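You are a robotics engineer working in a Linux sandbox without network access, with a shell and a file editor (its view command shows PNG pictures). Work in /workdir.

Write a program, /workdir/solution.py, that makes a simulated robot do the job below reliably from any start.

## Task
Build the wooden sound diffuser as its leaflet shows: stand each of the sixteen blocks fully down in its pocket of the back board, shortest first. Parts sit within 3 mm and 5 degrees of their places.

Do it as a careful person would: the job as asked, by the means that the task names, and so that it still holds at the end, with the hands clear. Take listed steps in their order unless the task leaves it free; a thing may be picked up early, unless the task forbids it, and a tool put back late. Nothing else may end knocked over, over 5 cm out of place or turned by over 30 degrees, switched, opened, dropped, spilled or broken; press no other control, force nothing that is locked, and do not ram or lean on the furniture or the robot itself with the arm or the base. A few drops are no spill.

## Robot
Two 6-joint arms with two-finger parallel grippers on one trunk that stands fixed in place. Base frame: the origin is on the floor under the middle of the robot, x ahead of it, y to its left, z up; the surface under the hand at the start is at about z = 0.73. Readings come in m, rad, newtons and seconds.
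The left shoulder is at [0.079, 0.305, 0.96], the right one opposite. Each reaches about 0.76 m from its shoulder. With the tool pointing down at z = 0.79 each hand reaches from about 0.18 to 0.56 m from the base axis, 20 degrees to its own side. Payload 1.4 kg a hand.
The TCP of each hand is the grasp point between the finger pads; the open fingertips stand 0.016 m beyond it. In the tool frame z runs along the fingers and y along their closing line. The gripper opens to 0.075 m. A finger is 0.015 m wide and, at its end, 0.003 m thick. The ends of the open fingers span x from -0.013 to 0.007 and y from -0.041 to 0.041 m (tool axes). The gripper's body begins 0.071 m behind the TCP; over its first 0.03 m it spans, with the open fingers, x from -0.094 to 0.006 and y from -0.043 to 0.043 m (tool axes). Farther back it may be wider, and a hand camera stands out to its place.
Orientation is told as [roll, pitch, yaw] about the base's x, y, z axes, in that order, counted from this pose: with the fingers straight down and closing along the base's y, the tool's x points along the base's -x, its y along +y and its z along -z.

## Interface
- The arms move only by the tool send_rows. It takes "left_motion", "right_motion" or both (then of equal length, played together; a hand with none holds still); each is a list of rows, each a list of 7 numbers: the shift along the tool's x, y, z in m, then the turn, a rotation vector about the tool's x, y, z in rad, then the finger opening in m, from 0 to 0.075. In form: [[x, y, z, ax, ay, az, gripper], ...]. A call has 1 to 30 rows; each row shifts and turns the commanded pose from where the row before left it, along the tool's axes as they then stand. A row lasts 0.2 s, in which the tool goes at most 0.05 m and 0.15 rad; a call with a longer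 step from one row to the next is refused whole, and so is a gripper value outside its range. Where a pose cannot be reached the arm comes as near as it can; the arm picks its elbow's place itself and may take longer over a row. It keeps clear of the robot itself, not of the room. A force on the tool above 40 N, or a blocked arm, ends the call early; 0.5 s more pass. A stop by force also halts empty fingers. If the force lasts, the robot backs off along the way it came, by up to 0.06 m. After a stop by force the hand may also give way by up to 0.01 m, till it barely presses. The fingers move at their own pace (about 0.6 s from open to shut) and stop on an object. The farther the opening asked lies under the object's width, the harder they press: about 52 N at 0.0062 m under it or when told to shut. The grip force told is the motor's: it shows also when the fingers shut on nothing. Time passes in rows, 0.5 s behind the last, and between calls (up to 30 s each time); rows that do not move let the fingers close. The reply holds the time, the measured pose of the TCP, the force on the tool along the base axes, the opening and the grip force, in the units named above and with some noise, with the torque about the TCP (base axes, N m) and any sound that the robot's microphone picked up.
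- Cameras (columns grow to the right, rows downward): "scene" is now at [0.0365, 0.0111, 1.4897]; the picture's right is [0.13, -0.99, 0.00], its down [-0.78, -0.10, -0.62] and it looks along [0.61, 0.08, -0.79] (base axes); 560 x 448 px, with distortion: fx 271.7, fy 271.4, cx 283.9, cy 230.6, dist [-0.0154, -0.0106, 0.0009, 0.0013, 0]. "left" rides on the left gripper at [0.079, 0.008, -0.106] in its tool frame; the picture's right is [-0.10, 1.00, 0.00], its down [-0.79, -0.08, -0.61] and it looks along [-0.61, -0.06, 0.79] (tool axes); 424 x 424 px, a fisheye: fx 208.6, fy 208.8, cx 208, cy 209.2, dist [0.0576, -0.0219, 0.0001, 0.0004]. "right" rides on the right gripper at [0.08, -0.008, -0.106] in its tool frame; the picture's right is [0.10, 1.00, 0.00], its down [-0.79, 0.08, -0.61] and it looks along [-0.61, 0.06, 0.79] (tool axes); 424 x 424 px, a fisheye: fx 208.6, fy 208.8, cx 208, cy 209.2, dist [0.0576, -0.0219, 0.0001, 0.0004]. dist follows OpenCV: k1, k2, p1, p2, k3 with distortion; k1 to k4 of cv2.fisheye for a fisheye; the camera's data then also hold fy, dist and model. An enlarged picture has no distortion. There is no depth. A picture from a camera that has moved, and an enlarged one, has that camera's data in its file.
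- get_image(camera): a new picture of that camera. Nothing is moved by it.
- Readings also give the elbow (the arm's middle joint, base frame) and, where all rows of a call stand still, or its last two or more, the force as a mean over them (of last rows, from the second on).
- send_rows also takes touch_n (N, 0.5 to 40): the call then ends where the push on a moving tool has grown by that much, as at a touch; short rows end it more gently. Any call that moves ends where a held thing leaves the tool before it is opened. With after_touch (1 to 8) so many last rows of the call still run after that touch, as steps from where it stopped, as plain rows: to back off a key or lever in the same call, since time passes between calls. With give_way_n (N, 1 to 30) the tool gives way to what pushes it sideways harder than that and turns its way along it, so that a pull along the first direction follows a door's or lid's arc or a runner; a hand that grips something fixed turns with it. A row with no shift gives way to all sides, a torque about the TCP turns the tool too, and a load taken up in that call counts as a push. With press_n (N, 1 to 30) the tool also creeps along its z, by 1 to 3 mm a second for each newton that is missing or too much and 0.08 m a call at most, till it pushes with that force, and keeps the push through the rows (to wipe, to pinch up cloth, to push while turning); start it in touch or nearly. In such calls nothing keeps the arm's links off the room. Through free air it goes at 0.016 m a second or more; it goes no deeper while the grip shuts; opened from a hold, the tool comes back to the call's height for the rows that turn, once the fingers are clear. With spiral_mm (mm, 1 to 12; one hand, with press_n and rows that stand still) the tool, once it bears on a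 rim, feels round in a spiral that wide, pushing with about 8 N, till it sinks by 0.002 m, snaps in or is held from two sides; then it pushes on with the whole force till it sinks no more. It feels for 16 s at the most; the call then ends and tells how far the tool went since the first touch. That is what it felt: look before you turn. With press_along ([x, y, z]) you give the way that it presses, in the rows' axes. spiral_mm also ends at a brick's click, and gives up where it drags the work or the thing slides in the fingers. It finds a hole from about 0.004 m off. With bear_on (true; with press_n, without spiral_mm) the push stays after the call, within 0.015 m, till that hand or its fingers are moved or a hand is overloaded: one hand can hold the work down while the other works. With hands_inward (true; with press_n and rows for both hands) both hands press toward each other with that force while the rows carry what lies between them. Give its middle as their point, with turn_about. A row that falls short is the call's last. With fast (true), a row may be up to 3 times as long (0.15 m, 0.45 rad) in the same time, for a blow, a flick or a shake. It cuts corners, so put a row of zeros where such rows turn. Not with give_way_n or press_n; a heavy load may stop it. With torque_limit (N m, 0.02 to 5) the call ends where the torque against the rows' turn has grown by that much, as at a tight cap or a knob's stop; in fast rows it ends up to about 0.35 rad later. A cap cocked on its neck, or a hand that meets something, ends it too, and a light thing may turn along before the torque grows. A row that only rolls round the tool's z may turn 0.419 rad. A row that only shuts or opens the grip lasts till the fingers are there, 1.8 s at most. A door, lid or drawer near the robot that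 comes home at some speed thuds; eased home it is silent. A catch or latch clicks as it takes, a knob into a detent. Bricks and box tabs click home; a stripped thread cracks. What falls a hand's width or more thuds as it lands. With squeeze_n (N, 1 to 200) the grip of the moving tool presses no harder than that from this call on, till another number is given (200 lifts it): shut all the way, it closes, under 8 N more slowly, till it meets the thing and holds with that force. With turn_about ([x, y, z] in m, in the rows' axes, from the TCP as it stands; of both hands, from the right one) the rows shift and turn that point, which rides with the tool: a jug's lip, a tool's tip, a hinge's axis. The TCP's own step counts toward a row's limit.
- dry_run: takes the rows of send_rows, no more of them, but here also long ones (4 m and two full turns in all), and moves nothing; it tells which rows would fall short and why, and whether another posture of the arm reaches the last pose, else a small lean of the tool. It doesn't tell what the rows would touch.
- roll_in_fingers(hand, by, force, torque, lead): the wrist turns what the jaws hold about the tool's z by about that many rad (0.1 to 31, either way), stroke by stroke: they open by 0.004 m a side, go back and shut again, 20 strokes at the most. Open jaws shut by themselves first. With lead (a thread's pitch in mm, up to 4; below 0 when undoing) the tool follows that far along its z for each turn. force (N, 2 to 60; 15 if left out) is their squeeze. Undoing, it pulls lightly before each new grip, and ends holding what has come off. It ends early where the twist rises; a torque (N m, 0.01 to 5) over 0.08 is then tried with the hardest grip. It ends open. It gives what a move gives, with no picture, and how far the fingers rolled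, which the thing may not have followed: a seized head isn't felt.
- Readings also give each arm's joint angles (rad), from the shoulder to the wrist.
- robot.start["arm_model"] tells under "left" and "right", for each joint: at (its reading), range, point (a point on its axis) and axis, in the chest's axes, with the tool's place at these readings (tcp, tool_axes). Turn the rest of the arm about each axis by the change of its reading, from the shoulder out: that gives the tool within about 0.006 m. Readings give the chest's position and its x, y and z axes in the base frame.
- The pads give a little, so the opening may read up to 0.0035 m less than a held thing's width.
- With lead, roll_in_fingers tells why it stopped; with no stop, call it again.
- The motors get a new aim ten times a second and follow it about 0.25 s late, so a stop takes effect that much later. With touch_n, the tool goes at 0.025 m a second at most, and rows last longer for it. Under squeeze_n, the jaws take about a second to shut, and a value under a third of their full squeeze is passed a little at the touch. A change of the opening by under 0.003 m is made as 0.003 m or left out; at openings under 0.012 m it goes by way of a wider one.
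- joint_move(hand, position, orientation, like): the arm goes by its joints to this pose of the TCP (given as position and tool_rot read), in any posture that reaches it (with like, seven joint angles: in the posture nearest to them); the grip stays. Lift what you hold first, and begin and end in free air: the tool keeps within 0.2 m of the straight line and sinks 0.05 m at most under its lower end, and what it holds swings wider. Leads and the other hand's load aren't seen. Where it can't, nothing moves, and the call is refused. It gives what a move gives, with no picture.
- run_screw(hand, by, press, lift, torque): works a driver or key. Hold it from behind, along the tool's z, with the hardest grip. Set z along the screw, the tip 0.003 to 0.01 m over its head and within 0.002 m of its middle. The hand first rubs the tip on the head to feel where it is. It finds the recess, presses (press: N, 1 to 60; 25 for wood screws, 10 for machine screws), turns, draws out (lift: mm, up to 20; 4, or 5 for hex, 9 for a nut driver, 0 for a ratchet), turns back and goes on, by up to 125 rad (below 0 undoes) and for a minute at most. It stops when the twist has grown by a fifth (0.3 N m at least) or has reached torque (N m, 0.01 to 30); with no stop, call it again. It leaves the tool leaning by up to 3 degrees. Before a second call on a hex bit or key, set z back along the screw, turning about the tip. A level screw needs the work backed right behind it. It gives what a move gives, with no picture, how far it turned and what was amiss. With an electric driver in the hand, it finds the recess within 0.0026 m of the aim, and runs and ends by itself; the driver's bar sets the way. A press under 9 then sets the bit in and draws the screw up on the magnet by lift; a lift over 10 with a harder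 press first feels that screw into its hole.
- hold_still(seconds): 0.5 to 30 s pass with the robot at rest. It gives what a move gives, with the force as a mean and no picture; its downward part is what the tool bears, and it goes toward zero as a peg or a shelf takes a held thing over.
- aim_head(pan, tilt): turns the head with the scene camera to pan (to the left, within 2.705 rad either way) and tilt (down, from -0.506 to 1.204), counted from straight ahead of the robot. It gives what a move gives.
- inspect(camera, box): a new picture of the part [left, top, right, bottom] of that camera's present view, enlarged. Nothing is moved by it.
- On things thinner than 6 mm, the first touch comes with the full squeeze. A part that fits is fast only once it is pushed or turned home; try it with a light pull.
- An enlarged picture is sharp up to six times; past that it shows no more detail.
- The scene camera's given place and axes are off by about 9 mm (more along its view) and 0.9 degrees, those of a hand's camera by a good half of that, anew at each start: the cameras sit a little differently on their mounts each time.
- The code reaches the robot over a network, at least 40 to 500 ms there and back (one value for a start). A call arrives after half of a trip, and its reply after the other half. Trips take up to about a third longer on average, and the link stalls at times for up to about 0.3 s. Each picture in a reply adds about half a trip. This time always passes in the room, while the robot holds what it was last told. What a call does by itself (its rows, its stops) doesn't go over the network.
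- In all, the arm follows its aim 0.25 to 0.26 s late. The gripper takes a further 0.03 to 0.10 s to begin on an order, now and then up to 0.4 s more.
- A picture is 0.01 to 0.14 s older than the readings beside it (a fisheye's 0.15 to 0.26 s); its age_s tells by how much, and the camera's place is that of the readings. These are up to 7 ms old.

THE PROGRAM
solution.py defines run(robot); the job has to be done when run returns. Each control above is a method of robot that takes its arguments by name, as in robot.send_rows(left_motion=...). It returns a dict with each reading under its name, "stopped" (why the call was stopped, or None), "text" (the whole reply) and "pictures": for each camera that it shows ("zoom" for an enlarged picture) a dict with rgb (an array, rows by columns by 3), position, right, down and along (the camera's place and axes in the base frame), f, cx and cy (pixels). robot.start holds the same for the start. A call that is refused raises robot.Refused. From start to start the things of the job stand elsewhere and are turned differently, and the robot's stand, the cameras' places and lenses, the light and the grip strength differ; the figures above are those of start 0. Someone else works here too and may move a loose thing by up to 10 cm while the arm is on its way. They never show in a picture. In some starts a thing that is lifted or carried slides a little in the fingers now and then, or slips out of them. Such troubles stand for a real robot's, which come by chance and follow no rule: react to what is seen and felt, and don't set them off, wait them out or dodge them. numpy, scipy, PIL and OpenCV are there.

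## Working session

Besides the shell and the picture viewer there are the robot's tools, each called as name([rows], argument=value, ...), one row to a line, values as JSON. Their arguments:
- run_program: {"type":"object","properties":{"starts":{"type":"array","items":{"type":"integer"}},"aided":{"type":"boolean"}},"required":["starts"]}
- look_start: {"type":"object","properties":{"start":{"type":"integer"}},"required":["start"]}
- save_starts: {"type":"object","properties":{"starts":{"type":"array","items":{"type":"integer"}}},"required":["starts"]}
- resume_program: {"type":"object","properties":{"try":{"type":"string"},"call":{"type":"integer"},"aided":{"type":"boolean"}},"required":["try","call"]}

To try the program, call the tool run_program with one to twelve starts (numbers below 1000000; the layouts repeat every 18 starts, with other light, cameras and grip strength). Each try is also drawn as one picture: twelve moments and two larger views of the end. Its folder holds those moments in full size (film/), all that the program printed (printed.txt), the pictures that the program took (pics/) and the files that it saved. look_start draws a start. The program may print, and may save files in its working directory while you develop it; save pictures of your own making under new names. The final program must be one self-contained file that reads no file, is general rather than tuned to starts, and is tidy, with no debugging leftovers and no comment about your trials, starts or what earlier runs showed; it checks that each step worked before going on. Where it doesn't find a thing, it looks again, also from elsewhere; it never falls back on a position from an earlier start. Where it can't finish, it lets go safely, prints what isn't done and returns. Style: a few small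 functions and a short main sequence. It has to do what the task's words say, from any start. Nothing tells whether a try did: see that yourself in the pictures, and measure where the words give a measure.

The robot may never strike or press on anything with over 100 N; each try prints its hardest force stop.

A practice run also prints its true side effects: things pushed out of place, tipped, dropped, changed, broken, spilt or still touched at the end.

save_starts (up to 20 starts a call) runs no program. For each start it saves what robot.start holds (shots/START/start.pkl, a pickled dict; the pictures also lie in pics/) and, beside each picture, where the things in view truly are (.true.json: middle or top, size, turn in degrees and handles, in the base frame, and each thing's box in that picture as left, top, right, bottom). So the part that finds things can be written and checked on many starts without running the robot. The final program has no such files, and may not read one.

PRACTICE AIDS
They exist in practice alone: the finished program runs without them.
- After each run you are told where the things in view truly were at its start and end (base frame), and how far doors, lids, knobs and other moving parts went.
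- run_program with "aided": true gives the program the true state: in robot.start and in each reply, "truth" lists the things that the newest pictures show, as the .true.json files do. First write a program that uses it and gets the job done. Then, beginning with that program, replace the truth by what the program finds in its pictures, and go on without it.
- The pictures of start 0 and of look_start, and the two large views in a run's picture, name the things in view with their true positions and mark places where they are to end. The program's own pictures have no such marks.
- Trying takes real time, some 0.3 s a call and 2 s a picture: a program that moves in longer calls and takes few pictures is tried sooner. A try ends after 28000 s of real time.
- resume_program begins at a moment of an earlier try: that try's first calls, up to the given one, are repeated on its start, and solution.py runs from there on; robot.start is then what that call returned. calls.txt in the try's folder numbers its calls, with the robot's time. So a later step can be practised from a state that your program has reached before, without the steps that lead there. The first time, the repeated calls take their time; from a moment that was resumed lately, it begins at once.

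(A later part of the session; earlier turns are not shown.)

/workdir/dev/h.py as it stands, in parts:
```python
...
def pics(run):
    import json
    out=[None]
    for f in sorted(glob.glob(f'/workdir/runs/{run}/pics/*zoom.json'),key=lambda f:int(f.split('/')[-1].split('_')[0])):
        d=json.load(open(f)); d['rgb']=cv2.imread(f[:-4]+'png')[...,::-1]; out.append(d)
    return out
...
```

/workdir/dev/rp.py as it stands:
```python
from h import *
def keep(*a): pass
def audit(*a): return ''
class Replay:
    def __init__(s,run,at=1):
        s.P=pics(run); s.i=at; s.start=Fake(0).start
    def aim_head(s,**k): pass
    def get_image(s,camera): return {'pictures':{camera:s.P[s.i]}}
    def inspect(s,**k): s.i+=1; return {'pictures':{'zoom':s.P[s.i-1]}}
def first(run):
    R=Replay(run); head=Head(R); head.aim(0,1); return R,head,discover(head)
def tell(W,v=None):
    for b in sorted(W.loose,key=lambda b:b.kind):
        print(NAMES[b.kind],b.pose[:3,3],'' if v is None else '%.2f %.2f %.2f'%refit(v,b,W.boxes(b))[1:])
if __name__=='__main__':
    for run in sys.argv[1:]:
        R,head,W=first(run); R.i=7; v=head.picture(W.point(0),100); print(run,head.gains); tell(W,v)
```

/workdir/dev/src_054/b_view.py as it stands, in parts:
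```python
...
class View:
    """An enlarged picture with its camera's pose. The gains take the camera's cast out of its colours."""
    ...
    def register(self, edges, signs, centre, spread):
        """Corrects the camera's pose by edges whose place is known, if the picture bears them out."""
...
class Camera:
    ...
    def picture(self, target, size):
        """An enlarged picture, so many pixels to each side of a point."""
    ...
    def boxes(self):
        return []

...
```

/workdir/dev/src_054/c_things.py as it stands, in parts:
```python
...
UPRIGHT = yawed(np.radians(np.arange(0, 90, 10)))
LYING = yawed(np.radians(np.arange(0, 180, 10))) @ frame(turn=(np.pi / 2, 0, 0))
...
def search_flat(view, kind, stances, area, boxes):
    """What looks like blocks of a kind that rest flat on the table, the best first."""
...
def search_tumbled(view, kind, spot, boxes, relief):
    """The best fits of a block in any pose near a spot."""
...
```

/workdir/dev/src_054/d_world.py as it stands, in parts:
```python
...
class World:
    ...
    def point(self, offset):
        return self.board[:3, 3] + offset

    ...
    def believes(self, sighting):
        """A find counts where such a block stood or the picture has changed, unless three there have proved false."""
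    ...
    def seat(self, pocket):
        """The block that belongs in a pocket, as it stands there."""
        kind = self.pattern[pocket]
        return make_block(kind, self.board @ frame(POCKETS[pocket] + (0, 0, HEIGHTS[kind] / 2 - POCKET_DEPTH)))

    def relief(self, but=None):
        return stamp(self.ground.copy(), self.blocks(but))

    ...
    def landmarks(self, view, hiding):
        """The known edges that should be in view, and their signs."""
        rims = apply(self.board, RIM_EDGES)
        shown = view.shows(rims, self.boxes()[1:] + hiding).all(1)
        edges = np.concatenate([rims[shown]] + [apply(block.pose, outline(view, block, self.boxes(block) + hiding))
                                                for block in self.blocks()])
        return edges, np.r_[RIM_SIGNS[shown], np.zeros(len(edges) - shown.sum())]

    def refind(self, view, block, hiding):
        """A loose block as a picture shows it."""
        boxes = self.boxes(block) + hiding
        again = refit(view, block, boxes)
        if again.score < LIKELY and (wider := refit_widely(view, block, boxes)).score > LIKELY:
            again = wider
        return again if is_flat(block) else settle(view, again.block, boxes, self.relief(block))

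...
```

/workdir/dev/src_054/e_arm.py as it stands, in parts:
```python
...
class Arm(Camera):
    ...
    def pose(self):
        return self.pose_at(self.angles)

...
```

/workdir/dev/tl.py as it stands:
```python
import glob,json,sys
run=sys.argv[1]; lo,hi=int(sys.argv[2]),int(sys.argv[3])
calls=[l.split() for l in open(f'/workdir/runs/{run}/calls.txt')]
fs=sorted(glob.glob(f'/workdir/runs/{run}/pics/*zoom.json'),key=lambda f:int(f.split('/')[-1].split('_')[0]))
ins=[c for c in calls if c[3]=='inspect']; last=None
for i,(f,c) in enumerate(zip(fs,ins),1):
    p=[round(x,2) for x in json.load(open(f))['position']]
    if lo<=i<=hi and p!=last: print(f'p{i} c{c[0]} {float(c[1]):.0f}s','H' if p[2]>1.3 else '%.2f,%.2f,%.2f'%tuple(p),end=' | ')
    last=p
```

```bash
cd /workdir && sed -n 1290,1641p solution.py
```

```text
    """Ever more pictures in which a missing block might show, each with its camera and the area to be searched."""
    yield head, world.wide, world.area
    for spot in world.suspects(world.wide, kind, world.area, []):
        yield *look_down(arms, world, spot), spot[:2, None] + (-0.04, 0.04)
    for spot in [block.pose[:3, 3] for block in world.lost if block.kind == kind][-1:]:
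        yield *look_down(arms, world, spot), spot[:2, None] + (-0.12, 0.12)
    for ((x, y, z), yaw, lean), arm in itertools.product(SWEEPS, arms):
        park([other for other in arms if other is not arm], world)
        travel(arm, world, pointing((x, y * arm.side + world.board[1, 3], z), yaw * arm.side, lean))
        yield arm, look(arm, world, apply(arm.pose, np.array((-0.05, 0, 0.17))), 165, needed=False), world.area


def sightings(world, kind, camera, view, area):
    """What a picture shows of a missing block, flat on the table or in any pose, the best fit first."""
    boxes = world.boxes() + camera.boxes()
    fits = [fit for stances in (UPRIGHT, LYING) for fit in search_flat(view, kind, stances, area, boxes)]
    for spot in world.suspects(view, kind, area, camera.boxes()):
        if not any(world.believes(fit) and fit.score > SURE for fit in fits):
            fits += sorted(search_tumbled(camera.close_up(spot), kind, spot, boxes, world.relief()), key=score_of)[-2:]
    return sorted(filter(world.believes, fits), key=world.credit, reverse=True)


def second_look(arms, world, block):
    """A find as a hand's camera shows it from another side, where a chance likeness falls apart."""
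    arm, _ = look_down(arms, world, block.pose[:3, 3], 25)
    view = arm.close_up(block.pose[:3, 3])
    fits = [world.refind(view, block, arm.boxes())]
    if is_flat(fits[0].block, 0.008):
        fits += [refit_widely(view, block, world.boxes() + arm.boxes(), stances) for stances in (UPRIGHT, LYING)]
    return max(fits, key=world.credit)


def seek(head, arms, world, kind):
    """Looks for a missing block from one place after another. Tells if it has found it."""
    for camera, view, area in vantages(head, arms, world, kind):
        for fit in sightings(world, kind, camera, view, area)[:2]:
            if camera is not head or fit.score < SURE or not is_upright(fit.block):
                fit = second_look(arms, world, fit.block)
            if world.believes(fit):
                world.admit(fit.block)
                return True
    return False


def review(head, arms, world):
    """Checks the seated blocks. A hand's camera decides on those that are unconfirmed or that the head's doubts."""
    view = head.picture(world.point(BOARD_LOOK[0]), BOARD_LOOK[1])
    for pocket, block in list(world.seated.items()):
        if pocket not in world.trusted or world.verdict(view, pocket, []) < 0 and world.changed(block):
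            arm, close = look_down(arms, world, block.pose[:3, 3])
            if world.verdict(close, pocket, arm.boxes()) < 0:
                del world.seated[pocket]
    world.trusted = set(world.seated)
    park(arms, world)


def map_clutter(arms, world):
    """Maps the things that stand beside the kit, from rows of three pictures that each hand takes on its side."""
    kit = hull([block.pose[:2, 3] for block in world.loose] + [world.board[:2, 3], (0.1, -0.3), (0.1, 0.3)])
    beside, heights = cv2.dilate(kit, disc(0.035 / CELL)) == 0, world.bare
    for arm in arms:
        for x, z, lean in ((0.33, 1.06, 15), (0.46, 1.02, 20)):
            views = []
            for y in (0.47, 0.35, 0.41):
                travel(arm, world, pointing((x, y * arm.side, z), 0, lean))
                views.append(look(arm, world, np.array((x + 0.03, (y - 0.04) * arm.side, TABLE)), 150, needed=False))
            heights = np.maximum(heights, stereo_heights(*views, world.boxes() + arm.boxes()) * beside)
        park(arms, world)
    world.ground, world.mapped = heights, True


def survey(head, arms, world):
    """Brings what is known up to date, and seeks the blocks that are not where they were."""
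    world.compare(head.picture(world.point(WIDE_LOOK[0]), WIDE_LOOK[1]))
    for block in world.follow(world.wide, world.loose, [], 0.004):
        if world.changed(block) and world.follow(head.close_up(block.pose[:3, 3]), [block], []):
            world.lose(block)
    review(head, arms, world)
    if world.lacking() != world.sought:
        for kind in world.lacking():
            while kind in world.lacking() and seek(head, arms, world, kind):
                park(arms, world)
        park(arms, world)
        world.sought = world.lacking()
    if not world.lacking():
        world.before, world.earlier, world.counted = world.wide, world.blocks(), True
    if not world.mapped:
        map_clutter(arms, world)


# ---------------------------------------------------------------- taking and placing

SLIPS = grid(np.arange(-14, 15), [0], np.arange(-21, 22), [0], np.arange(-240, 241, 30), [0]) / 1000
CAUGHT = 0.0065  # a foot that has sunk so far is past the chamfers
NUDGES = 0.0018 * np.array([(0, 0, 0), (0, 0, 0), (0, 0, 0), (1, 0, 0), (-1, 0, 0), (0, 1, 0), (0, -1, 0)])


def offset(pose, goal):
    """How far a pose is from a goal in x, y and yaw, and the point at which that holds."""
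    return np.r_[(goal - pose)[:2, 3], twist(goal @ inv(pose))[5]], pose[:3, 3]


def follow_block(arm, world, block, size):
    """Looks at a loose block from above and gives it as it stands now."""
    view = look(arm, world, block.pose[:3, 3], size, needed=False)
    if any(other is block for other in world.follow(view, world.loose, arm.boxes())):
        world.lose(block)
    for other in world.loose:
        if other.kind == block.kind and norm((other.pose - block.pose)[:3, 3]) < 0.02:
            return other
    raise Mishap("the block is no longer where it was")


def approach(arm, world, move):
    """Brings the hand above the block. Gives the move again, changed if the closer look calls for it."""
    for _ in range(3):
        travel(arm, world, backed(move.block.pose @ move.grasp, 0.05))
        block = follow_block(arm, world, move.block, 120)
        if effort(arm, (block.pose @ move.grasp)[None], world.terrain(block), move.width)[0] < move.cost + 3:
            return move._replace(block=block)
        move = moves([arm], world, block, [move.goal], move.width)[0]._replace(pocket=move.pocket)
        if move.arm is None:
            break
    raise Mishap("there is no room for the hand")


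def measure_held(arm, world, doubt, lead=0.25):
    """Finds in the hand's picture how the block sits between the fingers. It has slid if that fits better by a lead."""
    if not arm.holds():
        raise Mishap("the block is not between the fingers")
    view = arm.picture(apply(arm.pose, np.array((0, 0, 0.02))), 78)
    block = arm.held._replace(pose=arm.pose @ arm.held.pose)
    edges = apply(arm.held.pose, outline(view, block, world.boxes() + arm.boxes(False)))
    if len(edges) < 8:
        return
    slack = np.array((doubt, 0.0001, doubt, 0.001, 3 * doubt, 0.002))
    kept = view.locate(edges, arm.pose[None], slack, 4 * doubt)
    slips = arm.pose @ frame(SLIPS[:, :3], SLIPS[:, 3:])
    slid = view.locate(edges, slips, slack + (0.001, 0, 0.001, 0, 0.01, 0), 0.001)
    pose = slid[0] if slid[1] > kept[1] + lead and len(edges) >= 14 else kept[0]
    arm.held = arm.held._replace(pose=inv(arm.pose) @ pose @ arm.held.pose)


def pick(arm, world, move):
    """Takes a block by its top and lifts it a little."""
    goal = move.block.pose @ move.grasp
    margin = max(room(goal[None], world.terrain(move.block), move.width, FINGERS)[0], MARGINS[0])
    arm.opening = min(move.width + 2 * margin + 0.002, 0.075)
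    arm.slide(backed(goal, 0.035), 0.05)
    block = follow_block(arm, world, move.block, 100)
    goal = block.pose @ move.grasp
    arm.trim(lambda: offset(arm.pose, backed(goal, (arm.pose - goal)[2, 3])), 0.0004 + margin / 8)
    arm.slide(goal, 0.03)
    miss = twist(inv(arm.pose) @ goal)
    if miss[2] > 0.008 or norm(miss[:3]) > 0.014:
        arm.slide(backed(arm.pose, 0.04), 0.04)
        raise Mishap("the fingers do not get down beside the block")
    arm.grip(0.0)
    world.forget(block)
    miss = twist(inv(arm.pose) @ goal) * (1, 0, 1, 0, 1, 0)
    arm.held, arm.source = block._replace(pose=frame(miss[:3], miss[3:]) @ inv(move.grasp)), block.pose
    if not arm.holds():
        world.lose(block)
        raise Mishap("the fingers do not hold the block")
    arm.slide(backed(arm.pose, 0.03), 0.04)
    measure_held(arm, world, 0.0007 if is_flat(block) and move.width == WIDTH else 0.002)


def let_go(arm, world):
    """Stops pressing, opens the fingers as far as there is room and draws them off upward."""
    width = max(round(arm.gap, 3), WIDTH)
    margin = np.clip(room(arm.pose[None], world.terrain(), width, FINGERS)[0], 0.003, 0.008)
    arm.held = None
    with contextlib.suppress(Mishap):
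        arm.drive([arm.angles], 2)
    arm.grip(min(width + 2 * margin, 0.075))
    arm.slide(backed(arm.pose, 0.04), 0.03)


def land(arm, world, foot, mouth):
    """Lines the block's foot up with a pocket's mouth and lowers it by the shoulder alone. Tells if it is on it."""
    def swing(rise):
        point = (arm.pose @ foot)[:3, 3]
        return SHOULDER * (rise + mouth[2, 3] - point[2]) / arm.rates(point)[2, 1]

    height = (arm.pose @ foot - mouth)[2, 3]
    if height > 0.035:
        arm.slide(raised(mouth @ inv(foot), height - 0.008), 0.02)
    arm.slide(arm.pose_at(arm.angles_for(mouth @ inv(foot)) + swing(0.006) - swing(0)), 0.03)
    if (arm.pose @ foot - mouth)[2, 3] > 0.015:
        return False
    look(arm, world, mouth[:3, 3], 100, 0.006, needed=False)
    arm.trim(lambda: offset(arm.pose_at(arm.angles + swing(-0.0007)) @ foot, mouth), 0.0004)
    for _ in range(3):
        if (arm.pose @ foot - mouth)[2, 3] > -0.001:
            arm.send([arm.aims + share * swing(-0.005) for share in (0.3, 0.5, 0.7, 0.9, 1, 1)])
    return norm((arm.pose @ foot - mouth)[:2, 3]) < 0.0025 and (arm.pose @ foot - mouth)[2, 3] < 0.006


def push(arm, foot, mouth):
    """Presses the block down, and again as long as that takes it deeper. Gives how far its foot is in."""
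    sunk = 0.002
    for _ in range(3):
        with contextlib.suppress(Mishap):
            arm.drive(arm.reach(raised(arm.pose, np.linspace(-0.002, -0.018, 6))), 2)
        before, sunk = sunk, (mouth - arm.pose @ foot)[2, 3]
        if norm((mouth - arm.pose @ foot)[:2, 3]) > 0.008:
            raise Mishap("the block turns between the fingers")
        if sunk > POCKET_DEPTH - 0.001 or sunk < before + 0.003:
            break
    return sunk


def insert(arm, world, goal):
    """Brings the held block down into its pocket. Where it meets the rim, that tells its true depth in the hand."""
    to_foot = inv(goal) @ frame(goal[:3, 3] - (0, 0, HEIGHTS[arm.held.kind] / 2))
    mouth, on_rim = raised(goal @ to_foot, POCKET_DEPTH), None

    def depth(tool):
        return (mouth - tool @ arm.held.pose @ to_foot)[2, 3]

    travel(arm, world, raised(goal @ inv(arm.held.pose), POCKET_DEPTH + 0.022))
    for nudge in NUDGES:
        look(arm, world, mouth[:3, 3], 110)
        if on_rim is None:
            measure_held(arm, world, 0.0004)
        else:
            measure_held(arm, world, 0.0007, 0.07)
            ray = (arm.held.pose @ to_foot - arm.mount)[:3, 3]
            shift = 0.6 * np.clip(0.0015 - depth(on_rim), -0.003, 0.003) * ray / norm(ray)
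            arm.held = arm.held._replace(pose=frame(shift) @ arm.held.pose)
        if land(arm, world, arm.held.pose @ to_foot, mouth @ frame(nudge)):
            if push(arm, arm.held.pose @ to_foot, mouth) > CAUGHT:
                measure_held(arm, world, 0.0007, 0.35)
                if depth(arm.pose) > CAUGHT - 0.001:
                    return
            on_rim = arm.pose
        arm.slide(raised(arm.pose, max(depth(arm.pose) + 0.022, 0.01)), 0.03)
    raise Mishap("the block does not go into its pocket")


def confirm(arm, world, pocket):
    """Looks at a block that was just let go. Unless it is seen to be down, the next review looks at it again."""
    seat = world.seated[pocket] = world.seat(pocket)
    verdict = world.verdict(look(arm, world, seat.pose[:3, 3], 110, 0.006, needed=False), pocket, arm.boxes())
    if verdict > 0:
        world.trusted.add(pocket)


def set_down(arm, world, goal, within=0.007):
    """Lowers the held block till it rests on the table. If that is higher or lower than planned, it is sought anew."""
    travel(arm, world, raised(goal @ inv(arm.held.pose), 0.02))
    look(arm, world, goal[:3, 3], 130, needed=False)
    measure_held(arm, world, 0.0004)
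    arm.slide(raised(goal @ inv(arm.held.pose), 0.012), 0.04)
    for aim in (-0.011, -0.019, -0.027):
        arm.slide(raised(goal @ inv(arm.held.pose), aim), 0.02)
        block = arm.held._replace(pose=arm.pose @ arm.held.pose)
        height = (block.pose - goal)[2, 3]
        if height > aim + 0.004:
            break
    if height > within:
        rule_out(world.field, goal, 0.03)
        arm.slide(raised(arm.pose, 0.03), 0.04)
        raise Mishap("the block does not get down to the table")
    let_go(arm, world)
    if abs(height) < 0.007 and is_flat(block._replace(pose=goal)):
        world.loose.append(on_table(block))


def carry_out(world, move):
    """Takes a block and puts it into its pocket or onto the table. A grip that went wrong is avoided afterward."""
    arm = move.arm
    try:
        move = approach(arm, world, move)
        pick(arm, world, move)
        if move.pocket is None:
            return set_down(arm, world, move.goal)
        insert(arm, world, move.goal)
    except Mishap:
        arm.failures.append((move.goal if arm.holds() else move.block.pose) @ move.grasp)
        world.upset |= bool(arm.held)
        raise
    let_go(arm, world)
    confirm(arm, world, move.pocket)


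def clear(arms, world):
    """Sets down what a hand still holds, opens the fingers and takes both hands out of the way."""
    for arm in arms:
        if arm.holds():
            goal = nearest_rest(arm, world)
            try:
                set_down(arm, world, goal, 0.02)
            except Mishap:
                arm.failures.append(goal @ inv(arm.held.pose))
                raise
        elif arm.held or arm.opening < WIDTH:
            let_go(arm, world)
    park(arms, world)


# ---------------------------------------------------------------- the job

def prepare(robot, head, arms):
    """Takes stock of the table and calibrates the hands. Where that fails, it looks again from another angle."""
    world = None
    for pan, tilt in ((0, 1.0), (-0.15, 0.85), (0.15, 1.15)):
        try:
            if world:
                park(arms, world)
            for arm in arms:
                arm.follow(arm.reach(arm.home)[None], 0.15)
            head.aim(pan, tilt)
            world = discover(head)
            for arm in arms:
                calibrate(arm, world)
            if world.pattern:
                return world
            raise Mishap("the leaflet can't be read")
        except (Mishap, robot.Refused) as mishap:
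            print(f"Looking again: {mishap}.")


def build(robot, head, arms, world):
    """Moves one block after another, with a new look at the table before each."""
    asides = idle = 0
    for rounds_left in range(70, 0, -1):
        try:
            clear(arms, world)
            survey(head, arms, world)
            if len(world.seated) == 16 or idle > 2 or rounds_left < 4:
                return
            move = next_move(arms, world, asides < 5)
            idle = 0 if move else idle + 1
            if move:
                asides = asides + 1 if move.pocket is None else 0
                carry_out(world, move)
            else:
                world.mistrust()
        except (Mishap, robot.Refused) as mishap:
            print(f"Trying anew: {mishap}.")


def run(robot):
    head, arms = Head(robot), [Arm(robot, name) for name in ("left", "right")]
    world = prepare(robot, head, arms)
    if not world:
        return print("Not done: the kit was not made out, so no block was moved.")
    build(robot, head, arms, world)
    empty = [f"{NAMES[kind]} {len(world.vacant(kind))}" for kind in range(4) if world.vacant(kind)]
    print("Not done: pockets still empty: " + ", ".join(empty) if empty else "All sixteen blocks are in their pockets.")
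```

```bash
cd /workdir/dev && python tl.py 054_start705 130 900 | cut -c1-9000; echo; cat pm.py; cat dbg.py; cat lg; cat ev
```

```text
p130 c371 593s 0.23,0.46,1.14 | p131 c373 595s 0.23,0.35,1.14 | p132 c375 597s 0.23,0.41,1.13 | p133 c377 600s 0.36,0.47,1.09 | p134 c379 602s 0.35,0.35,1.09 | p135 c381 604s 0.35,0.41,1.09 | p136 c385 610s 0.23,-0.47,1.14 | p137 c387 613s 0.23,-0.35,1.14 | p138 c389 615s 0.23,-0.41,1.13 | p139 c391 618s 0.36,-0.47,1.08 | p140 c393 620s 0.35,-0.35,1.09 | p141 c395 622s 0.35,-0.42,1.09 | p142 c399 632s 0.50,-0.20,0.92 | p143 c401 635s 0.50,-0.21,0.87 | p144 c412 654s H | p147 c416 660s 0.47,-0.25,0.88 | p148 c418 663s 0.46,-0.08,0.88 | p150 c423 672s 0.28,0.24,1.04 | p151 c427 681s 0.28,-0.24,1.04 | p158 c437 694s 0.28,0.26,1.03 | p167 c449 707s 0.28,-0.26,1.02 | p168 c453 714s 0.35,0.18,1.02 | p171 c459 724s 0.36,-0.18,1.02 | p174 c465 734s 0.35,0.30,1.02 | p175 c469 742s 0.45,-0.08,0.89 | p177 c472 745s 0.35,-0.31,1.02 | p180 c478 754s 0.31,0.25,1.05 | p181 c482 760s 0.30,-0.25,1.06 | p190 c494 775s 0.52,0.11,0.88 | p191 c496 778s 0.52,0.11,0.84 | p192 c500 785s 0.52,0.11,0.82 | p193 c503 793s 0.35,-0.09,0.82 | p195 c513 810s H | p197 c516 814s 0.35,-0.20,0.96 | p198 c518 817s 0.35,-0.20,0.91 | p199 c522 823s 0.35,-0.20,0.90 | p200 c524 830s 0.46,-0.13,0.96 | p202 c528 835s 0.46,-0.13,0.90 | p203 c533 843s 0.46,-0.12,0.89 | p204 c537 849s 0.46,-0.12,0.93 | p205 c541 856s H | p210 c547 868s 0.48,-0.27,0.88 | p212 c550 872s 0.45,-0.09,0.89 | p214 c553 874s 0.45,-0.09,0.88 | p216 c559 884s 0.27,0.24,1.05 | p217 c563 893s 0.28,-0.24,1.04 | p223 c572 905s 0.28,0.26,1.03 | p230 c582 916s 0.28,-0.26,1.03 | p231 c586 924s 0.35,0.18,1.02 | p232 c590 932s 0.35,-0.18,1.02 | p233 c594 940s 0.35,0.29,1.02 | p237 c601 950s 0.46,-0.08,0.89 | p239 c604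 952s 0.46,-0.09,0.89 | p241 c607 956s 0.35,-0.30,1.02 | p245 c614 965s 0.31,0.25,1.05 | p247 c619 972s 0.30,-0.25,1.06 | p256 c631 984s 0.23,0.46,1.13 | p257 c633 986s 0.23,0.34,1.13 | p258 c635 988s 0.23,0.41,1.13 | p259 c637 991s 0.36,0.46,1.09 | p260 c639 994s 0.35,0.34,1.09 | p261 c641 996s 0.35,0.40,1.09 | p262 c645 1002s 0.23,-0.47,1.14 | p263 c647 1004s 0.23,-0.35,1.14 | p264 c649 1006s 0.24,-0.42,1.13 | p265 c651 1009s 0.36,-0.47,1.09 | p266 c653 1011s 0.35,-0.35,1.09 | p267 c655 1013s 0.35,-0.42,1.09 | p268 c658 1017s H | p272 c663 1029s 0.46,-0.09,0.88 | p274 c666 1032s 0.47,-0.25,0.88 | p279 c673 1040s 0.46,-0.09,0.89 | p283 c679 1046s 0.48,-0.28,0.88 | p285 c683 1051s 0.46,-0.08,0.88 | p287 c686 1053s 0.46,-0.09,0.88 | p289 c691 1062s 0.27,0.24,1.04 | p290 c695 1071s 0.28,-0.24,1.05 | p297 c705 1084s 0.28,0.26,1.03 | p301 c712 1094s 0.28,-0.26,1.03 | p302 c716 1101s 0.35,0.18,1.02 | p306 c723 1112s 0.35,-0.18,1.02 | p309 c729 1121s 0.35,0.30,1.02 | p318 c741 1136s 0.45,-0.08,0.89 | p320 c744 1138s 0.46,-0.10,0.88 | p322 c748 1142s 0.35,-0.30,1.03 | p325 c754 1151s 0.31,0.25,1.05 | p326 c758 1157s 0.31,-0.26,1.06 | p330 c762 1161s 0.30,-0.26,1.06 | p335 c770 1169s 0.23,0.46,1.14 | p336 c772 1171s 0.23,0.34,1.13 | p337 c774 1173s 0.23,0.41,1.13 | p338 c776 1176s 0.35,0.46,1.08 | p339 c778 1178s 0.35,0.34,1.09 | p340 c780 1181s 0.35,0.40,1.09 | p341 c784 1187s 0.23,-0.47,1.14 | p342 c786 1189s 0.23,-0.35,1.14 | p343 c788 1191s 0.24,-0.42,1.13 | p344 c790 1194s 0.36,-0.47,1.09 | p345 c792 1196s 0.35,-0.35,1.09 | p346 c794 1198s 0.35,-0.41,1.09 | p347 c797 1202s H | p353 c804 1213s 0.46,-0.11,0.88 | p362 c814 1226s 0.38,-0.12,0.99 | p371 c824 1239s 0.37,-0.02,0.99 | p373 c827 1242s 0.40,-0.07,0.96 | p381 c836 1253s 0.49,-0.12,0.88 | p388 c845 1265s 0.47,-0.12,0.88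 | p397 c858 1286s 0.27,0.24,1.04 | p406 c868 1305s 0.40,0.15,0.95 | p408 c873 1313s 0.28,-0.24,1.04 | p417 c885 1334s 0.28,0.26,1.03 | p426 c897 1350s 0.19,-0.32,0.98 | p428 c900 1354s 0.28,-0.26,1.03 | p437 c912 1376s 0.35,0.18,1.02 | p446 c924 1398s 0.39,-0.34,0.97 | p448 c927 1402s 0.35,-0.18,1.01 | p457 c939 1424s 0.35,0.30,1.02 | p466 c949 1442s 0.40,0.22,0.97 | p468 c954 1449s 0.35,-0.30,1.02 | p477 c966 1464s 0.49,0.18,0.88 | p479 c969 1467s 0.31,0.25,1.05 | p488 c981 1486s 0.31,-0.25,1.06 | p497 c993 1506s 0.33,0.27,0.98 | p506 c1003 1520s 0.28,0.24,1.04 | p515 c1013 1537s 0.43,0.17,0.91 | p517 c1018 1545s 0.28,-0.24,1.04 | p526 c1030 1562s 0.28,0.26,1.04 | p535 c1042 1580s 0.41,-0.34,0.95 | p537 c1045 1584s 0.28,-0.21,0.99 | p539 c1048 1587s 0.27,-0.27,1.04 | p548 c1060 1606s 0.35,0.18,1.03 | p557 c1072 1625s 0.35,-0.20,1.02 | p566 c1084 1643s 0.33,0.13,0.98 | p568 c1087 1646s 0.35,0.30,1.02 | p577 c1097 1658s 0.43,0.18,0.91 | p579 c1102 1666s 0.35,-0.30,1.02 | p588 c1114 1681s 0.31,0.25,1.05 | p589 c1116 1684s 0.43,0.18,0.90 | p591 c1121 1691s 0.31,-0.25,1.06 | p600 c1130 1698s H | p602 c1133 1703s 0.46,-0.28,0.88 | p608 c1140 1710s 0.46,-0.08,0.89 | p610 c1143 1712s 0.46,-0.09,0.88 | p612 c1147 1716s 0.47,-0.25,0.88 | p619 c1158 1730s 0.28,0.24,1.04 | p620 c1162 1739s 0.29,-0.24,1.04 | p629 c1174 1752s 0.28,0.26,1.03 | p630 c1178 1759s 0.28,-0.26,1.03 | p631 c1182 1766s 0.35,0.17,1.02 | p632 c1186 1774s 0.35,-0.18,1.02 | p634 c1188 1775s 0.36,-0.18,1.02 | p640 c1197 1786s 0.35,0.30,1.02 | p649 c1209 1799s 0.45,-0.09,0.89 | p651 c1212 1801s 0.45,-0.09,0.88 | p653 c1215 1804s 0.36,-0.31,1.02 | p660 c1223 1811s 0.44,-0.12,0.90 | p662 c1228 1818s 0.31,0.25,1.05 | p663 c1232 1824s 0.31,-0.26,1.05 | 

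import sys,cv2,glob,numpy as np
cols,size=int(sys.argv[1]),int(sys.argv[2]); ims=[]
for a in sys.argv[3:]:
    run,n=a.split(':'); fs=sorted(glob.glob(f'/workdir/runs/{run}/pics/*zoom.png'),key=lambda f:int(f.split('/')[-1].split('_')[0])); im=cv2.imread(fs[int(n)-1]); im=(255*(im/255.)**.7).astype(np.uint8)
    f=size/max(im.shape[:2]); im=cv2.resize(im,None,fx=f,fy=f,interpolation=cv2.INTER_AREA); o=np.zeros((size,size,3),np.uint8); o[:im.shape[0],:im.shape[1]]=im[:size,:size]
    cv2.putText(o,a[9:],(5,16),0,.55,(0,255,255),1); ims.append(o)
ims+=[ims[0]*0]*(-len(ims)%cols)
cv2.imwrite('/workdir/dev/z.png',np.vstack([np.hstack(ims[i:i+cols]) for i in range(0,len(ims),cols)]))
import pickle, time
np.set_printoptions(precision=2, suppress=True, linewidth=220)
VERBOSE, SPILL = False, 0.13
_LOG, _N, _T, _LAST = open("dbg.txt", "w"), [0], [0.0], {}


def dbg(*a):
    print("%.0f p%d" % (_T[0], _N[0]), *a, file=_LOG, flush=True)


def deg(t):
    return np.r_[t[:3] * 1e3, np.degrees(t[3:])]


def keep(camera, reply):
    _N[0] += 1
    _LAST.update(reply=reply, truth=reply.get("truth"))


def show(v, world, arm=None, extra=()):
    im = np.ascontiguousarray((255 * (v.rgb / 255.) ** 0.7).astype(np.uint8))
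    items = [(world.landmarks(v, arm.boxes() if arm else [])[0], (0, 255, 0))] + [(e, (255, 0, 255)) for e in extra]
    for P, col in items:
        for a, b in v.pixels(P):
            cv2.line(im, tuple(int(x) for x in a * 16), tuple(int(x) for x in b * 16), col, 1, cv2.LINE_AA, 4)
    cv2.imwrite("v%03d.jpg" % _N[0], im[..., ::-1])


def state(tag, world, arms, **more):
    plain = lambda v: None if isinstance(v, View) else [plain(x) for x in v] if isinstance(v, (list, tuple)) else {k: plain(x) for k, x in v.items()} if isinstance(v, dict) else v
    pickle.dump(dict(world=plain({k: v for k, v in vars(world).items() if k != 'change'}), arms=[plain({k: v for k, v in vars(a).items() if k not in ("robot", "reply")}) for a in arms], **more), open("st_%s.pkl" % tag, "wb"))


def audit(world):
    return ""


_RNG = np.random.default_rng()


def spill(arm, rows):
    if arm.held and arm.opening == 0 and arm.source is not getattr(arm, "seen", None):
        arm.seen = arm.source
        if _RNG.random() < SPILL and len(rows) > 3:
            arm.opening = 0.047
            for row in rows[-3:]:
                row[6] = 0.047
            return True
    if getattr(arm, "drop", False) and len(rows) > 5 and arm.held:
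        arm.drop, arm.opening = False, 0.047
        for row in rows[int(_RNG.uniform(0.15, 1.0) * (len(rows) - 1)):]:
            row[6] = 0.047
        return True

#!/bin/bash
# lg RUN [grep -v pattern]
grep -v "${2:-XXXX}" /workdir/runs/$1/dbg.txt | sed 's/  */ /g; s/\[ /[/g; s/ \]/]/g' | cut -c1-230
#!/bin/bash
# ev RUNPREFIX : events worth a look
for d in /workdir/runs/$1*; do echo "== $(basename $d) rim $(grep -c RIM $d/dbg.txt) slid $(grep -c SLID $d/dbg.txt) relays $(grep -c 'MOVE.*None' $d/dbg.txt) high $(grep -c HIGH $d/dbg.txt) doubt $(grep -c doubt $d/dbg.txt)"; /workdir/dev/lg $(basename $d) | grep -E "MISHAP|LOST|DOUBT|SHORT|FOUND|RESET|confirm [0-]|DIAG${2:+|$2}" | cut -c1-120 | head -${3:-14}; done
```

```bash
cd /workdir/dev && python pm.py 4 380 054_start705:142 054_start705:143 054_start705:144 054_start705:146 054_start705:147 054_start705:148 054_start705:149 054_start705:175 054_start705:176 054_start705:210 054_start705:211 054_start705:213
```

```text
(no output)
```

View /workdir/dev/z.png

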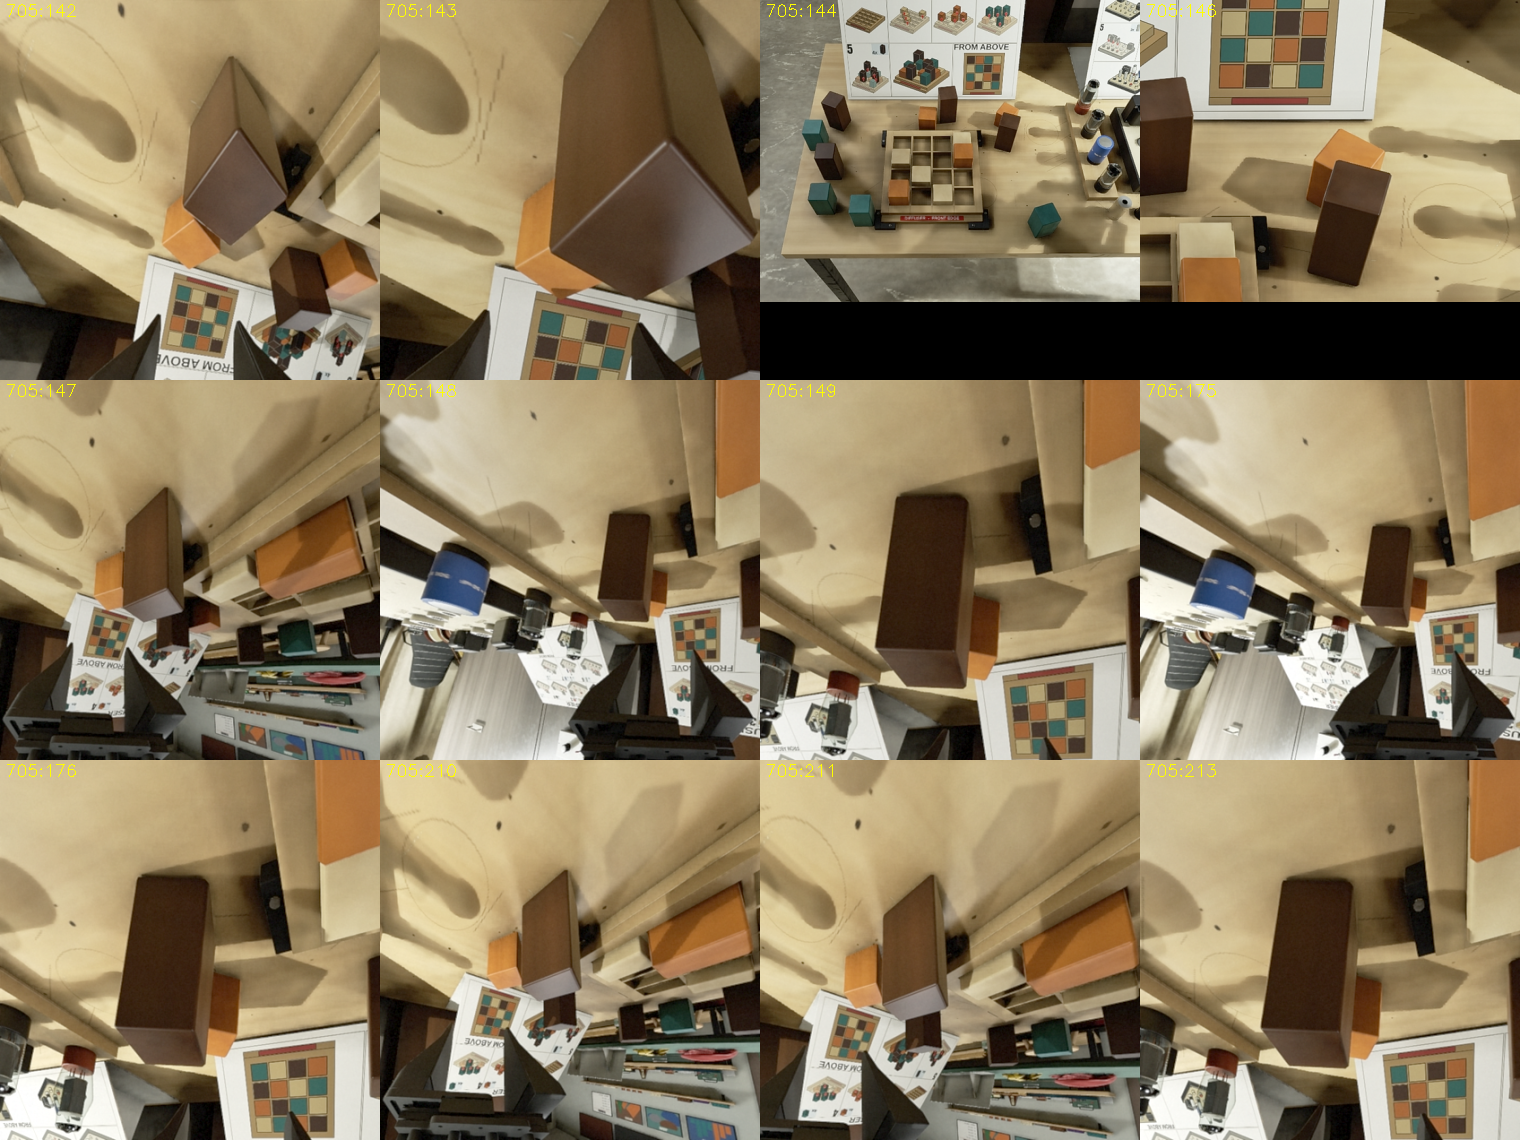

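```bash
cd /workdir/dev && cat h.py; echo ------; cat e692.py; echo ------; cat rp2.py | head -50; cat ed.py
```

```text
import sys,glob,pickle,time,numpy as np,cv2
np.set_printoptions(precision=3,suppress=True,linewidth=200)
exec(''.join(open(f).read() for f in sorted(glob.glob('/workdir/src/[a-y]_*.py'))))
def load(s): return pickle.load(open(glob.glob(f'/workdir/runs/00[89]_start{s}/log.pkl')[0],'rb'))
def truth(s):
    import json
    T=json.load(open(f'/workdir/shots/{s}/pics/000_scene.true.json'))['things']+[t for l in load(s) for t in (l[3] or [])]
    out={}
    for t in T: out[tuple(t['centre'])]=(NAMES.index(t['name'].split()[0]),frame(t['centre'],(0,0,np.radians(t['yaw']))))
    return list(out.values())
def draw(v,items,sc=2):
    im=np.ascontiguousarray(cv2.resize((255*(v.rgb/255.)**0.7).astype(np.uint8),None,fx=sc,fy=sc,interpolation=cv2.INTER_CUBIC))
    for P,col in items:
        for a,b in (v.pixels(P)+0.5)*sc-0.5: cv2.line(im,tuple(int(x) for x in a*16),tuple(int(x) for x in b*16),col,1,cv2.LINE_AA,4)
    return im[...,::-1]
def sheet(name,ims,cols):
    ims=list(ims); ims+=[ims[0]*0]*(-len(ims)%cols)
    cv2.imwrite(f'/workdir/dev/{name}.png',np.vstack([np.hstack(ims[i:i+cols]) for i in range(0,len(ims),cols)]))
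def deg(t): return np.r_[t[:3]*1e3,np.degrees(t[3:])]
def dbg(*a): pass
_T=[0]; _N=[0]; _LAST={}
def show(*a): pass
class Fake:
    def __init__(s,n): s.start=pickle.load(open(f'/workdir/shots/{n}/start.pkl','rb'))
def true_world(s):
    TC=pickle.load(open('/workdir/dev/truecam.pkl','rb')); g,leaf=pickle.load(open('/workdir/dev/grounds.pkl','rb'))[s]
    B=TC[s][1].copy(); B[2,3]=RIM; W=World(B,Box(*leaf)); W.ground=np.maximum(W.ground,g).astype(np.float32); W.loose=[make_block(k,M) for k,M in truth(s)]; W.pattern=['POTD'.index(c) for c in 'DOTPPTDOTPODODPT']
    W.field=hull([b.pose[:2,3] for b in W.loose])
    return W,[Arm(Fake(s),n) for n in ('left','right')]
def lean_of(P): return np.degrees(np.arcsin(np.clip(-P[2,0],-1,1)))
def pics(run):
    import json
    out=[None]
    for f in sorted(glob.glob(f'/workdir/runs/{run}/pics/*zoom.json'),key=lambda f:int(f.split('/')[-1].split('_')[0])):
        d=json.load(open(f)); d['rgb']=cv2.imread(f[:-4]+'png')[...,::-1]; out.append(d)
    return out
def mount_of(p,name,s=0):
    A=Arm(Fake(s),name); v=View(p); v.pose=A.mount.copy(); sp=np.arange(-.02,.021,.002); L=pieces(FINGER_LINES+(0,.0375,0),4)
    pose,score=v.locate(np.r_[L,L*(1,-1,1)],frame(grid(sp,sp,sp)),np.repeat((.006,.001),3),.003)
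    return inv(pose)@A.mount
QUARTERS=yawed(np.arange(4)*np.pi/2)
def keep(*a): pass
def audit(*a): return ''
def state(*a): pass
------
from rp import *
R,head,W=first('049_start692')
print(W.board[:3,3],deg(twist(W.leaflet.pose)),W.area)
R.i=149; w0=head.picture(W.point(0),150); W.before=w0
for p in range(16):
    if W.pattern[p]<2 or W.pattern[p]==2 and p!=15: W.seated[p]=W.seat(p)
W.loose=[b for b in W.loose if b.kind==3 or b.kind==2 and norm(b.pose[:2,3]-(.602,.093))<.03]
W.earlier=W.blocks(); W.counted=True; W.upset=True
W.forget(min(W.loose,key=lambda b:norm(b.pose[:2,3]-(.596,.152))))
R.i=153; W.compare(head.picture(W.point(0),150)); print(W.lacking())
def tl(fs):
    for f in fs: print('  ',f.block.pose[:3,3],f.block.pose[:3,2],'%.2f %.2f %.2f'%f[1:],bool(W.believes(f)))
if __name__=='__main__':
    print('suspects',[s.round(3).tolist() for s in W.suspects(W.wide,3,W.area,[])])
    ims=[]
    spot=next(W.suspects(W.wide,3,W.area,[]))
    for n in (154,155,156,157):
        R.i=n; v=head.picture(spot,50); px=v.pixels(spot); print(n,px)
        if v.shows(spot):
            fs=search_tumbled(v,3,spot,W.boxes(),W.relief()); tl(fs)
            ims.append(cv2.resize(draw(v,[(apply(f.block.pose,CUBE_EDGES*f.block.half),(255,255,0)) for f in fs[-1:]]+[(apply(W.leaflet.pose,CUBE_EDGES*W.leaflet.half),(0,255,0))],1),(560,448)))
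    sheet('z',ims,2)
    R.i=156; v=head.picture(spot,50); t=time.time(); f=max(search_tumbled(v,3,spot,W.boxes(),W.relief()),key=score_of); print(time.time()-t); b=f.block
    pickle.dump((b.pose,),open('b692.pkl','wb'))
    arms=[Arm(Fake(8),n) for n in ('left','right')]
    W.loose.append(b); m=next_move(arms,W,True); print(m and (NAMES[m.block.kind],m.cost,m.arm.name,m.goal[:3,3],m.pocket,lean_of(m.block.pose@m.grasp)))
------
from rp import *
for run in sys.argv[1:]:
    try: R,head,W=first(run)
    except Mishap as e: print(run,'MISHAP',e); continue
    s=int(run.split('start')[1])%18; T=truth(s)
    # align by the board
    TC=pickle.load(open('/workdir/dev/truecam.pkl','rb')); B=TC[s][1].copy(); B[2,3]=RIM
    M=B@inv(W.board); errs=[]
    for b in W.loose:
        p=(M@b.pose)[:3,3]; errs.append(min(norm((p-P[:3,3])[:2]) for k,P in T if k==b.kind)*1e3)
    print(run,len(W.loose),W.lacking(),np.sort(errs)[-3:].round(1),flush=True)
def sub(path, *pairs):
    path='/workdir/src/'+path if '/' not in path else path
    s=open(path).read()
    for a,b in pairs:
        if isinstance(a,tuple):
            i=s.index(a[0]); j=s.index(a[1],i+1) if a[1] else len(s); s=s[:i]+b+s[j:]
        else:
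            assert s.count(a)==1,(path,a,s.count(a)); s=s.replace(a,b)
    open(path,'w').write(s)
```

```bash
cd /workdir && grep -n "DBG" src/g_look.py src/h_act.py src/z_main.py src/e_arm.py src/d_world.py | cut -c1-220
```

```text
src/g_look.py:56:    dbg("travel", arm.name, "choice", [p is path for p in paths].index(True), "of", len(paths), "z", arm.pose_at(path[::10])[:, 2, 3] * 1e3)  #DBG
src/g_look.py:82:    before, view.score = arm.pose, 0  #DBG
src/g_look.py:84:    dbg("look", arm.name, "score %.2f" % view.score, "fix", deg(twist(inv(before) @ view.pose @ inv(arm.mount))).round(1))  #DBG
src/g_look.py:85:    show(view, world, arm)  #DBG
src/g_look.py:104:    dbg("board", deg(twist(board)), deg(twist(level)), head.gains)  #DBG
src/g_look.py:107:    dbg("plate", deg(twist(back)), deg(twist(back @ level)))  #DBG
src/g_look.py:128:    dbg("discovered", len(world.loose), world.pattern)  #DBG
src/g_look.py:129:    show(picture, world)  #DBG
src/g_look.py:139:    dbg("fingers", arm.name, score, deg(twist(inv(arm.pose) @ fingers))[:3])  #DBG
src/g_look.py:154:        dbg("calibrate", arm.name, len(mounts), board is not None and deg(twist(inv(world.board) @ board)))  #DBG
src/g_look.py:196:    dbg("  fits", camera.name, sorted([(round(float(f.score), 2), bool(world.believes(f))) for f in fits])[-6:])  #DBG
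src/g_look.py:207:    dbg("  stances", [(round(float(f.score), 2), is_upright(f.block)) for f in fits])  #DBG
src/g_look.py:216:                first = fit  #DBG
src/g_look.py:218:                dbg("SECOND", first.block.pose[:3, 3], first.block.pose[2, :3], "%.2f -> %.2f %.2f" % (first.score, *fit[1:3]), "moved %.0f" % (1e3 * apart(first.block, fit.block)), world.believes(fit))
src/g_look.py:233:            dbg("DOUBTED", pocket, pocket in world.seated, _LAST["review"][-2:])  #DBG
src/g_look.py:251:    cv2.imwrite("map%03d.png" % _N[0], np.uint8(np.clip((world.relief() - TABLE) * 1000, 0, 255)))  #DBG
src/g_look.py:261:    dbg("review", [item for item in _LAST.pop("review", []) if int(item.split(":")[0]) in world.seated])  #DBG
src/g_look.py:272:    dbg("survey", len(world.seated), len(world.loose), world.lacking(), audit(world))  #DBG
src/g_look.py:273:    n = _N[0]; _N[0] = world.wide.n; show(world.wide, world); _N[0] = n  #DBG
src/h_act.py:34:        dbg("REPLANNED", move.cost)  #DBG
src/h_act.py:54:    dbg("held kept %.2f" % kept[1], deg(twist(inv(arm.pose) @ kept[0]))[::2].round(1), "slid %.2f" % slid[1], deg(twist(inv(arm.pose) @ slid[0]))[::2].round(1), "SLID" * int(pose is slid[0]), "pieces", le
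src/h_act.py:55:    show(view, world, arm, [apply(pose, edges)])  #DBG
src/h_act.py:69:    dbg("margin", margin, "at grasp", deg(twist(inv(goal) @ arm.pose)).round(1))  #DBG
src/h_act.py:78:    dbg("gap %.1f" % (1e3 * arm.gap))  #DBG
src/h_act.py:108:        dbg("HIGH", deg(twist(inv(mouth) @ arm.pose @ foot)))  #DBG
src/h_act.py:112:    hover = deg(twist(inv(mouth) @ arm.pose @ foot))  #DBG
src/h_act.py:113:    zs = []  #DBG
src/h_act.py:117:            zs.append(round(1e3 * float((arm.pose @ foot - mouth)[2, 3]), 1))  #DBG
src/h_act.py:118:    dbg("hover", hover.round(1), "landed", deg(twist(inv(mouth) @ arm.pose @ foot))[:3].round(1), zs)  #DBG
src/h_act.py:128:        dbg("force", arm.reply[arm.name + "_force"], "j2 %.2f" % arm.angles[2])  #DBG
src/h_act.py:130:        dbg("PUSHED" if sunk > CAUGHT else "RIM", deg(twist(inv(mouth) @ arm.pose @ foot)).round(1))  #DBG
src/h_act.py:155:            dbg("contact depth %.1f" % (1e3 * depth(on_rim)))  #DBG
src/h_act.py:160:                dbg("in", deg(twist(inv(mouth) @ arm.pose @ arm.held.pose @ to_foot)).round(1))  #DBG
src/h_act.py:172:    dbg("confirm", verdict, _LAST.pop("review"))  #DBG
src/h_act.py:189:    dbg("set down", deg(twist(inv(goal) @ block.pose)).round(1))  #DBG
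src/h_act.py:202:    dbg("MOVE", NAMES[move.block.kind], arm.name, move.pocket, "%.1f" % move.cost, move.block.pose[:3, 3], "lean %.0f" % np.degrees(np.arcsin(-(move.goal @ move.grasp)[2, 0])), "DIAG" * (move.width > WID
src/h_act.py:206:        arm.drop = _RNG.random() < SPILL  #DBG
src/z_main.py:43:            dbg("MISHAP", mishap)  #DBG
src/z_main.py:44:            state("m%d" % _N[0], world, arms)  #DBG
src/e_arm.py:118:        _T[0], self.reply = reply["time"], reply  #DBG
src/e_arm.py:133:        dropped = spill(self, rows)  #DBG
src/e_arm.py:137:            if "short" in reply["text"]: dbg("SHORT", [l for l in reply["text"].splitlines() if "short" in l][0][:200])  #DBG
src/e_arm.py:141:        if dropped: raise Mishap("test drop")  #DBG
src/e_arm.py:152:        before = self.pose  #DBG
src/e_arm.py:159:        dbg("RESET", deg(twist(inv(before) @ self.pose)).round(1))  #DBG
src/e_arm.py:167:        if VERBOSE: dbg("drive", self.name, len(aims), "err mm", (self.pose - self.pose_at(path[-1]))[:3, 3] * 1e3, "mrad", (self.angles - path[-1]) * 1e3, "sense", senses[-1], "lag", (aims[-1] - self.an
src/e_arm.py:178:        if rest and abs(miss).max() > 0.04: dbg("MISS", miss)  #DBG
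src/e_arm.py:205:            if VERBOSE: dbg("trim miss", error * 1e3)  #DBG
src/e_arm.py:211:        dbg("trim", attempt, miss()[0] * 1e3)  #DBG
src/d_world.py:66:        dbg("LOST", NAMES[block.kind], block.pose[:3, 3])  #DBG
src/d_world.py:145:                dbg("doubt", NAMES[block.kind], block.pose[:3, 3], "%.2f %.2f" % again[1:3])  #DBG
src/d_world.py:158:        _LAST.setdefault("review", []).append("%d:%.2f/%.2f/%.1f" % (pocket, seen.edges, seen.shown, shift * 1e3))  #DBG
src/d_world.py:171:        dbg("FOUND", NAMES[block.kind], block.pose[:3, 3], block.pose[2, :3])  #DBG
```

```bash
cd /workdir/dev && cat rp.py; sed -i 's/SPILL = False, 0.13/SPILL = False, 0.0/' dbg.py; grep -n SPILL dbg.py | head -2
cat > e705.py <<'E'
from rp import *
R,head,W=first('054_start705')
print(W.board[:3,3],W.area, len(W.loose))
R.i=144; w=head.picture(W.point(0),150); W.before=W.wide=w; W.change=np.ones(w.rgb.shape[:2],np.float32)
for p in range(16):
    if W.pattern[p]==0: W.seated[p]=W.seat(p)
W.loose=[b for b in W.loose if b.kind==3 or b.kind==2 and b.pose[0,3]<.4 or b.kind==1 and abs(b.pose[1,3]-.04)<.03]
W.counted=True; W.upset=True
def tl(fs):
    for f in fs: print('  ',f.block.pose[:3,3],f.block.pose[:3,2],'score %.2f shown %.2f edges %.2f'%f[1:],bool(W.believes(f)))
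area=np.array([[.55,.7],[-.25,-.1]])
if __name__=='__main__':
    print('wide'); fs=[f for st in (UPRIGHT,LYING) for f in search_flat(w,1,st,area,W.boxes())]; tl(fs)
    R.i=146; spot=np.array((.614,-.173,.755)); v=head.picture(spot,50)
    print('close'); tl(search_flat(v,1,UPRIGHT,area,W.boxes())); tl(search_tumbled(v,1,spot,W.boxes(),W.relief()))
    b=search_flat(v,1,UPRIGHT,area,W.boxes())[0].block
    P=pics('054_start705')
    for n in (142,143,147,149,176,210,211,213,215):
        V=View(P[n]); ok=V.register(*W.landmarks(V,[]),spot,.024)
        print(n,ok,V.pose[:3,3],end=''); tl([W.refind(V,b,[])])
E
python e705.py
```

```text
from h import *
def keep(*a): pass
def audit(*a): return ''
class Replay:
    def __init__(s,run,at=1):
        s.P=pics(run); s.i=at; s.start=Fake(0).start
    def aim_head(s,**k): pass
    def get_image(s,camera): return {'pictures':{camera:s.P[s.i]}}
    def inspect(s,**k): s.i+=1; return {'pictures':{'zoom':s.P[s.i-1]}}
def first(run):
    R=Replay(run); head=Head(R); head.aim(0,1); return R,head,discover(head)
def tell(W,v=None):
    for b in sorted(W.loose,key=lambda b:b.kind):
        print(NAMES[b.kind],b.pose[:3,3],'' if v is None else '%.2f %.2f %.2f'%refit(v,b,W.boxes(b))[1:])
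if __name__=='__main__':
    for run in sys.argv[1:]:
        R,head,W=first(run); R.i=7; v=head.picture(W.point(0),100); print(run,head.gains); tell(W,v)
3:VERBOSE, SPILL = False, 0.0
44:        if _RNG.random() < SPILL and len(rows) > 3:
[0.471 0.002 0.758] [[ 0.195  0.757]
 [-0.401  0.387]] 16
wide
close
   [ 0.636 -0.175  0.767] [-0.433  0.743  0.51 ] score 0.34 shown 0.88 edges 0.52 False
   [ 0.629 -0.161  0.767] [ 0.751 -0.002  0.66 ] score 0.33 shown 0.59 edges 0.50 False
   [ 0.624 -0.186  0.76 ] [0.176 0.066 0.982] score 0.31 shown 0.62 edges 0.48 False
   [ 0.628 -0.185  0.76 ] [-0.157  0.135  0.978] score 0.23 shown 0.72 edges 0.31 FalseTraceback (most recent call last):
  File "/workdir/dev/e705.py", line 16, in <module>
    b=search_flat(v,1,UPRIGHT,area,W.boxes())[0].block
      ~~~~~~~~~~~~~~~~~~~~~~~~~~~~~~~~~~~~~~~^^^
IndexError: list index out of range
```

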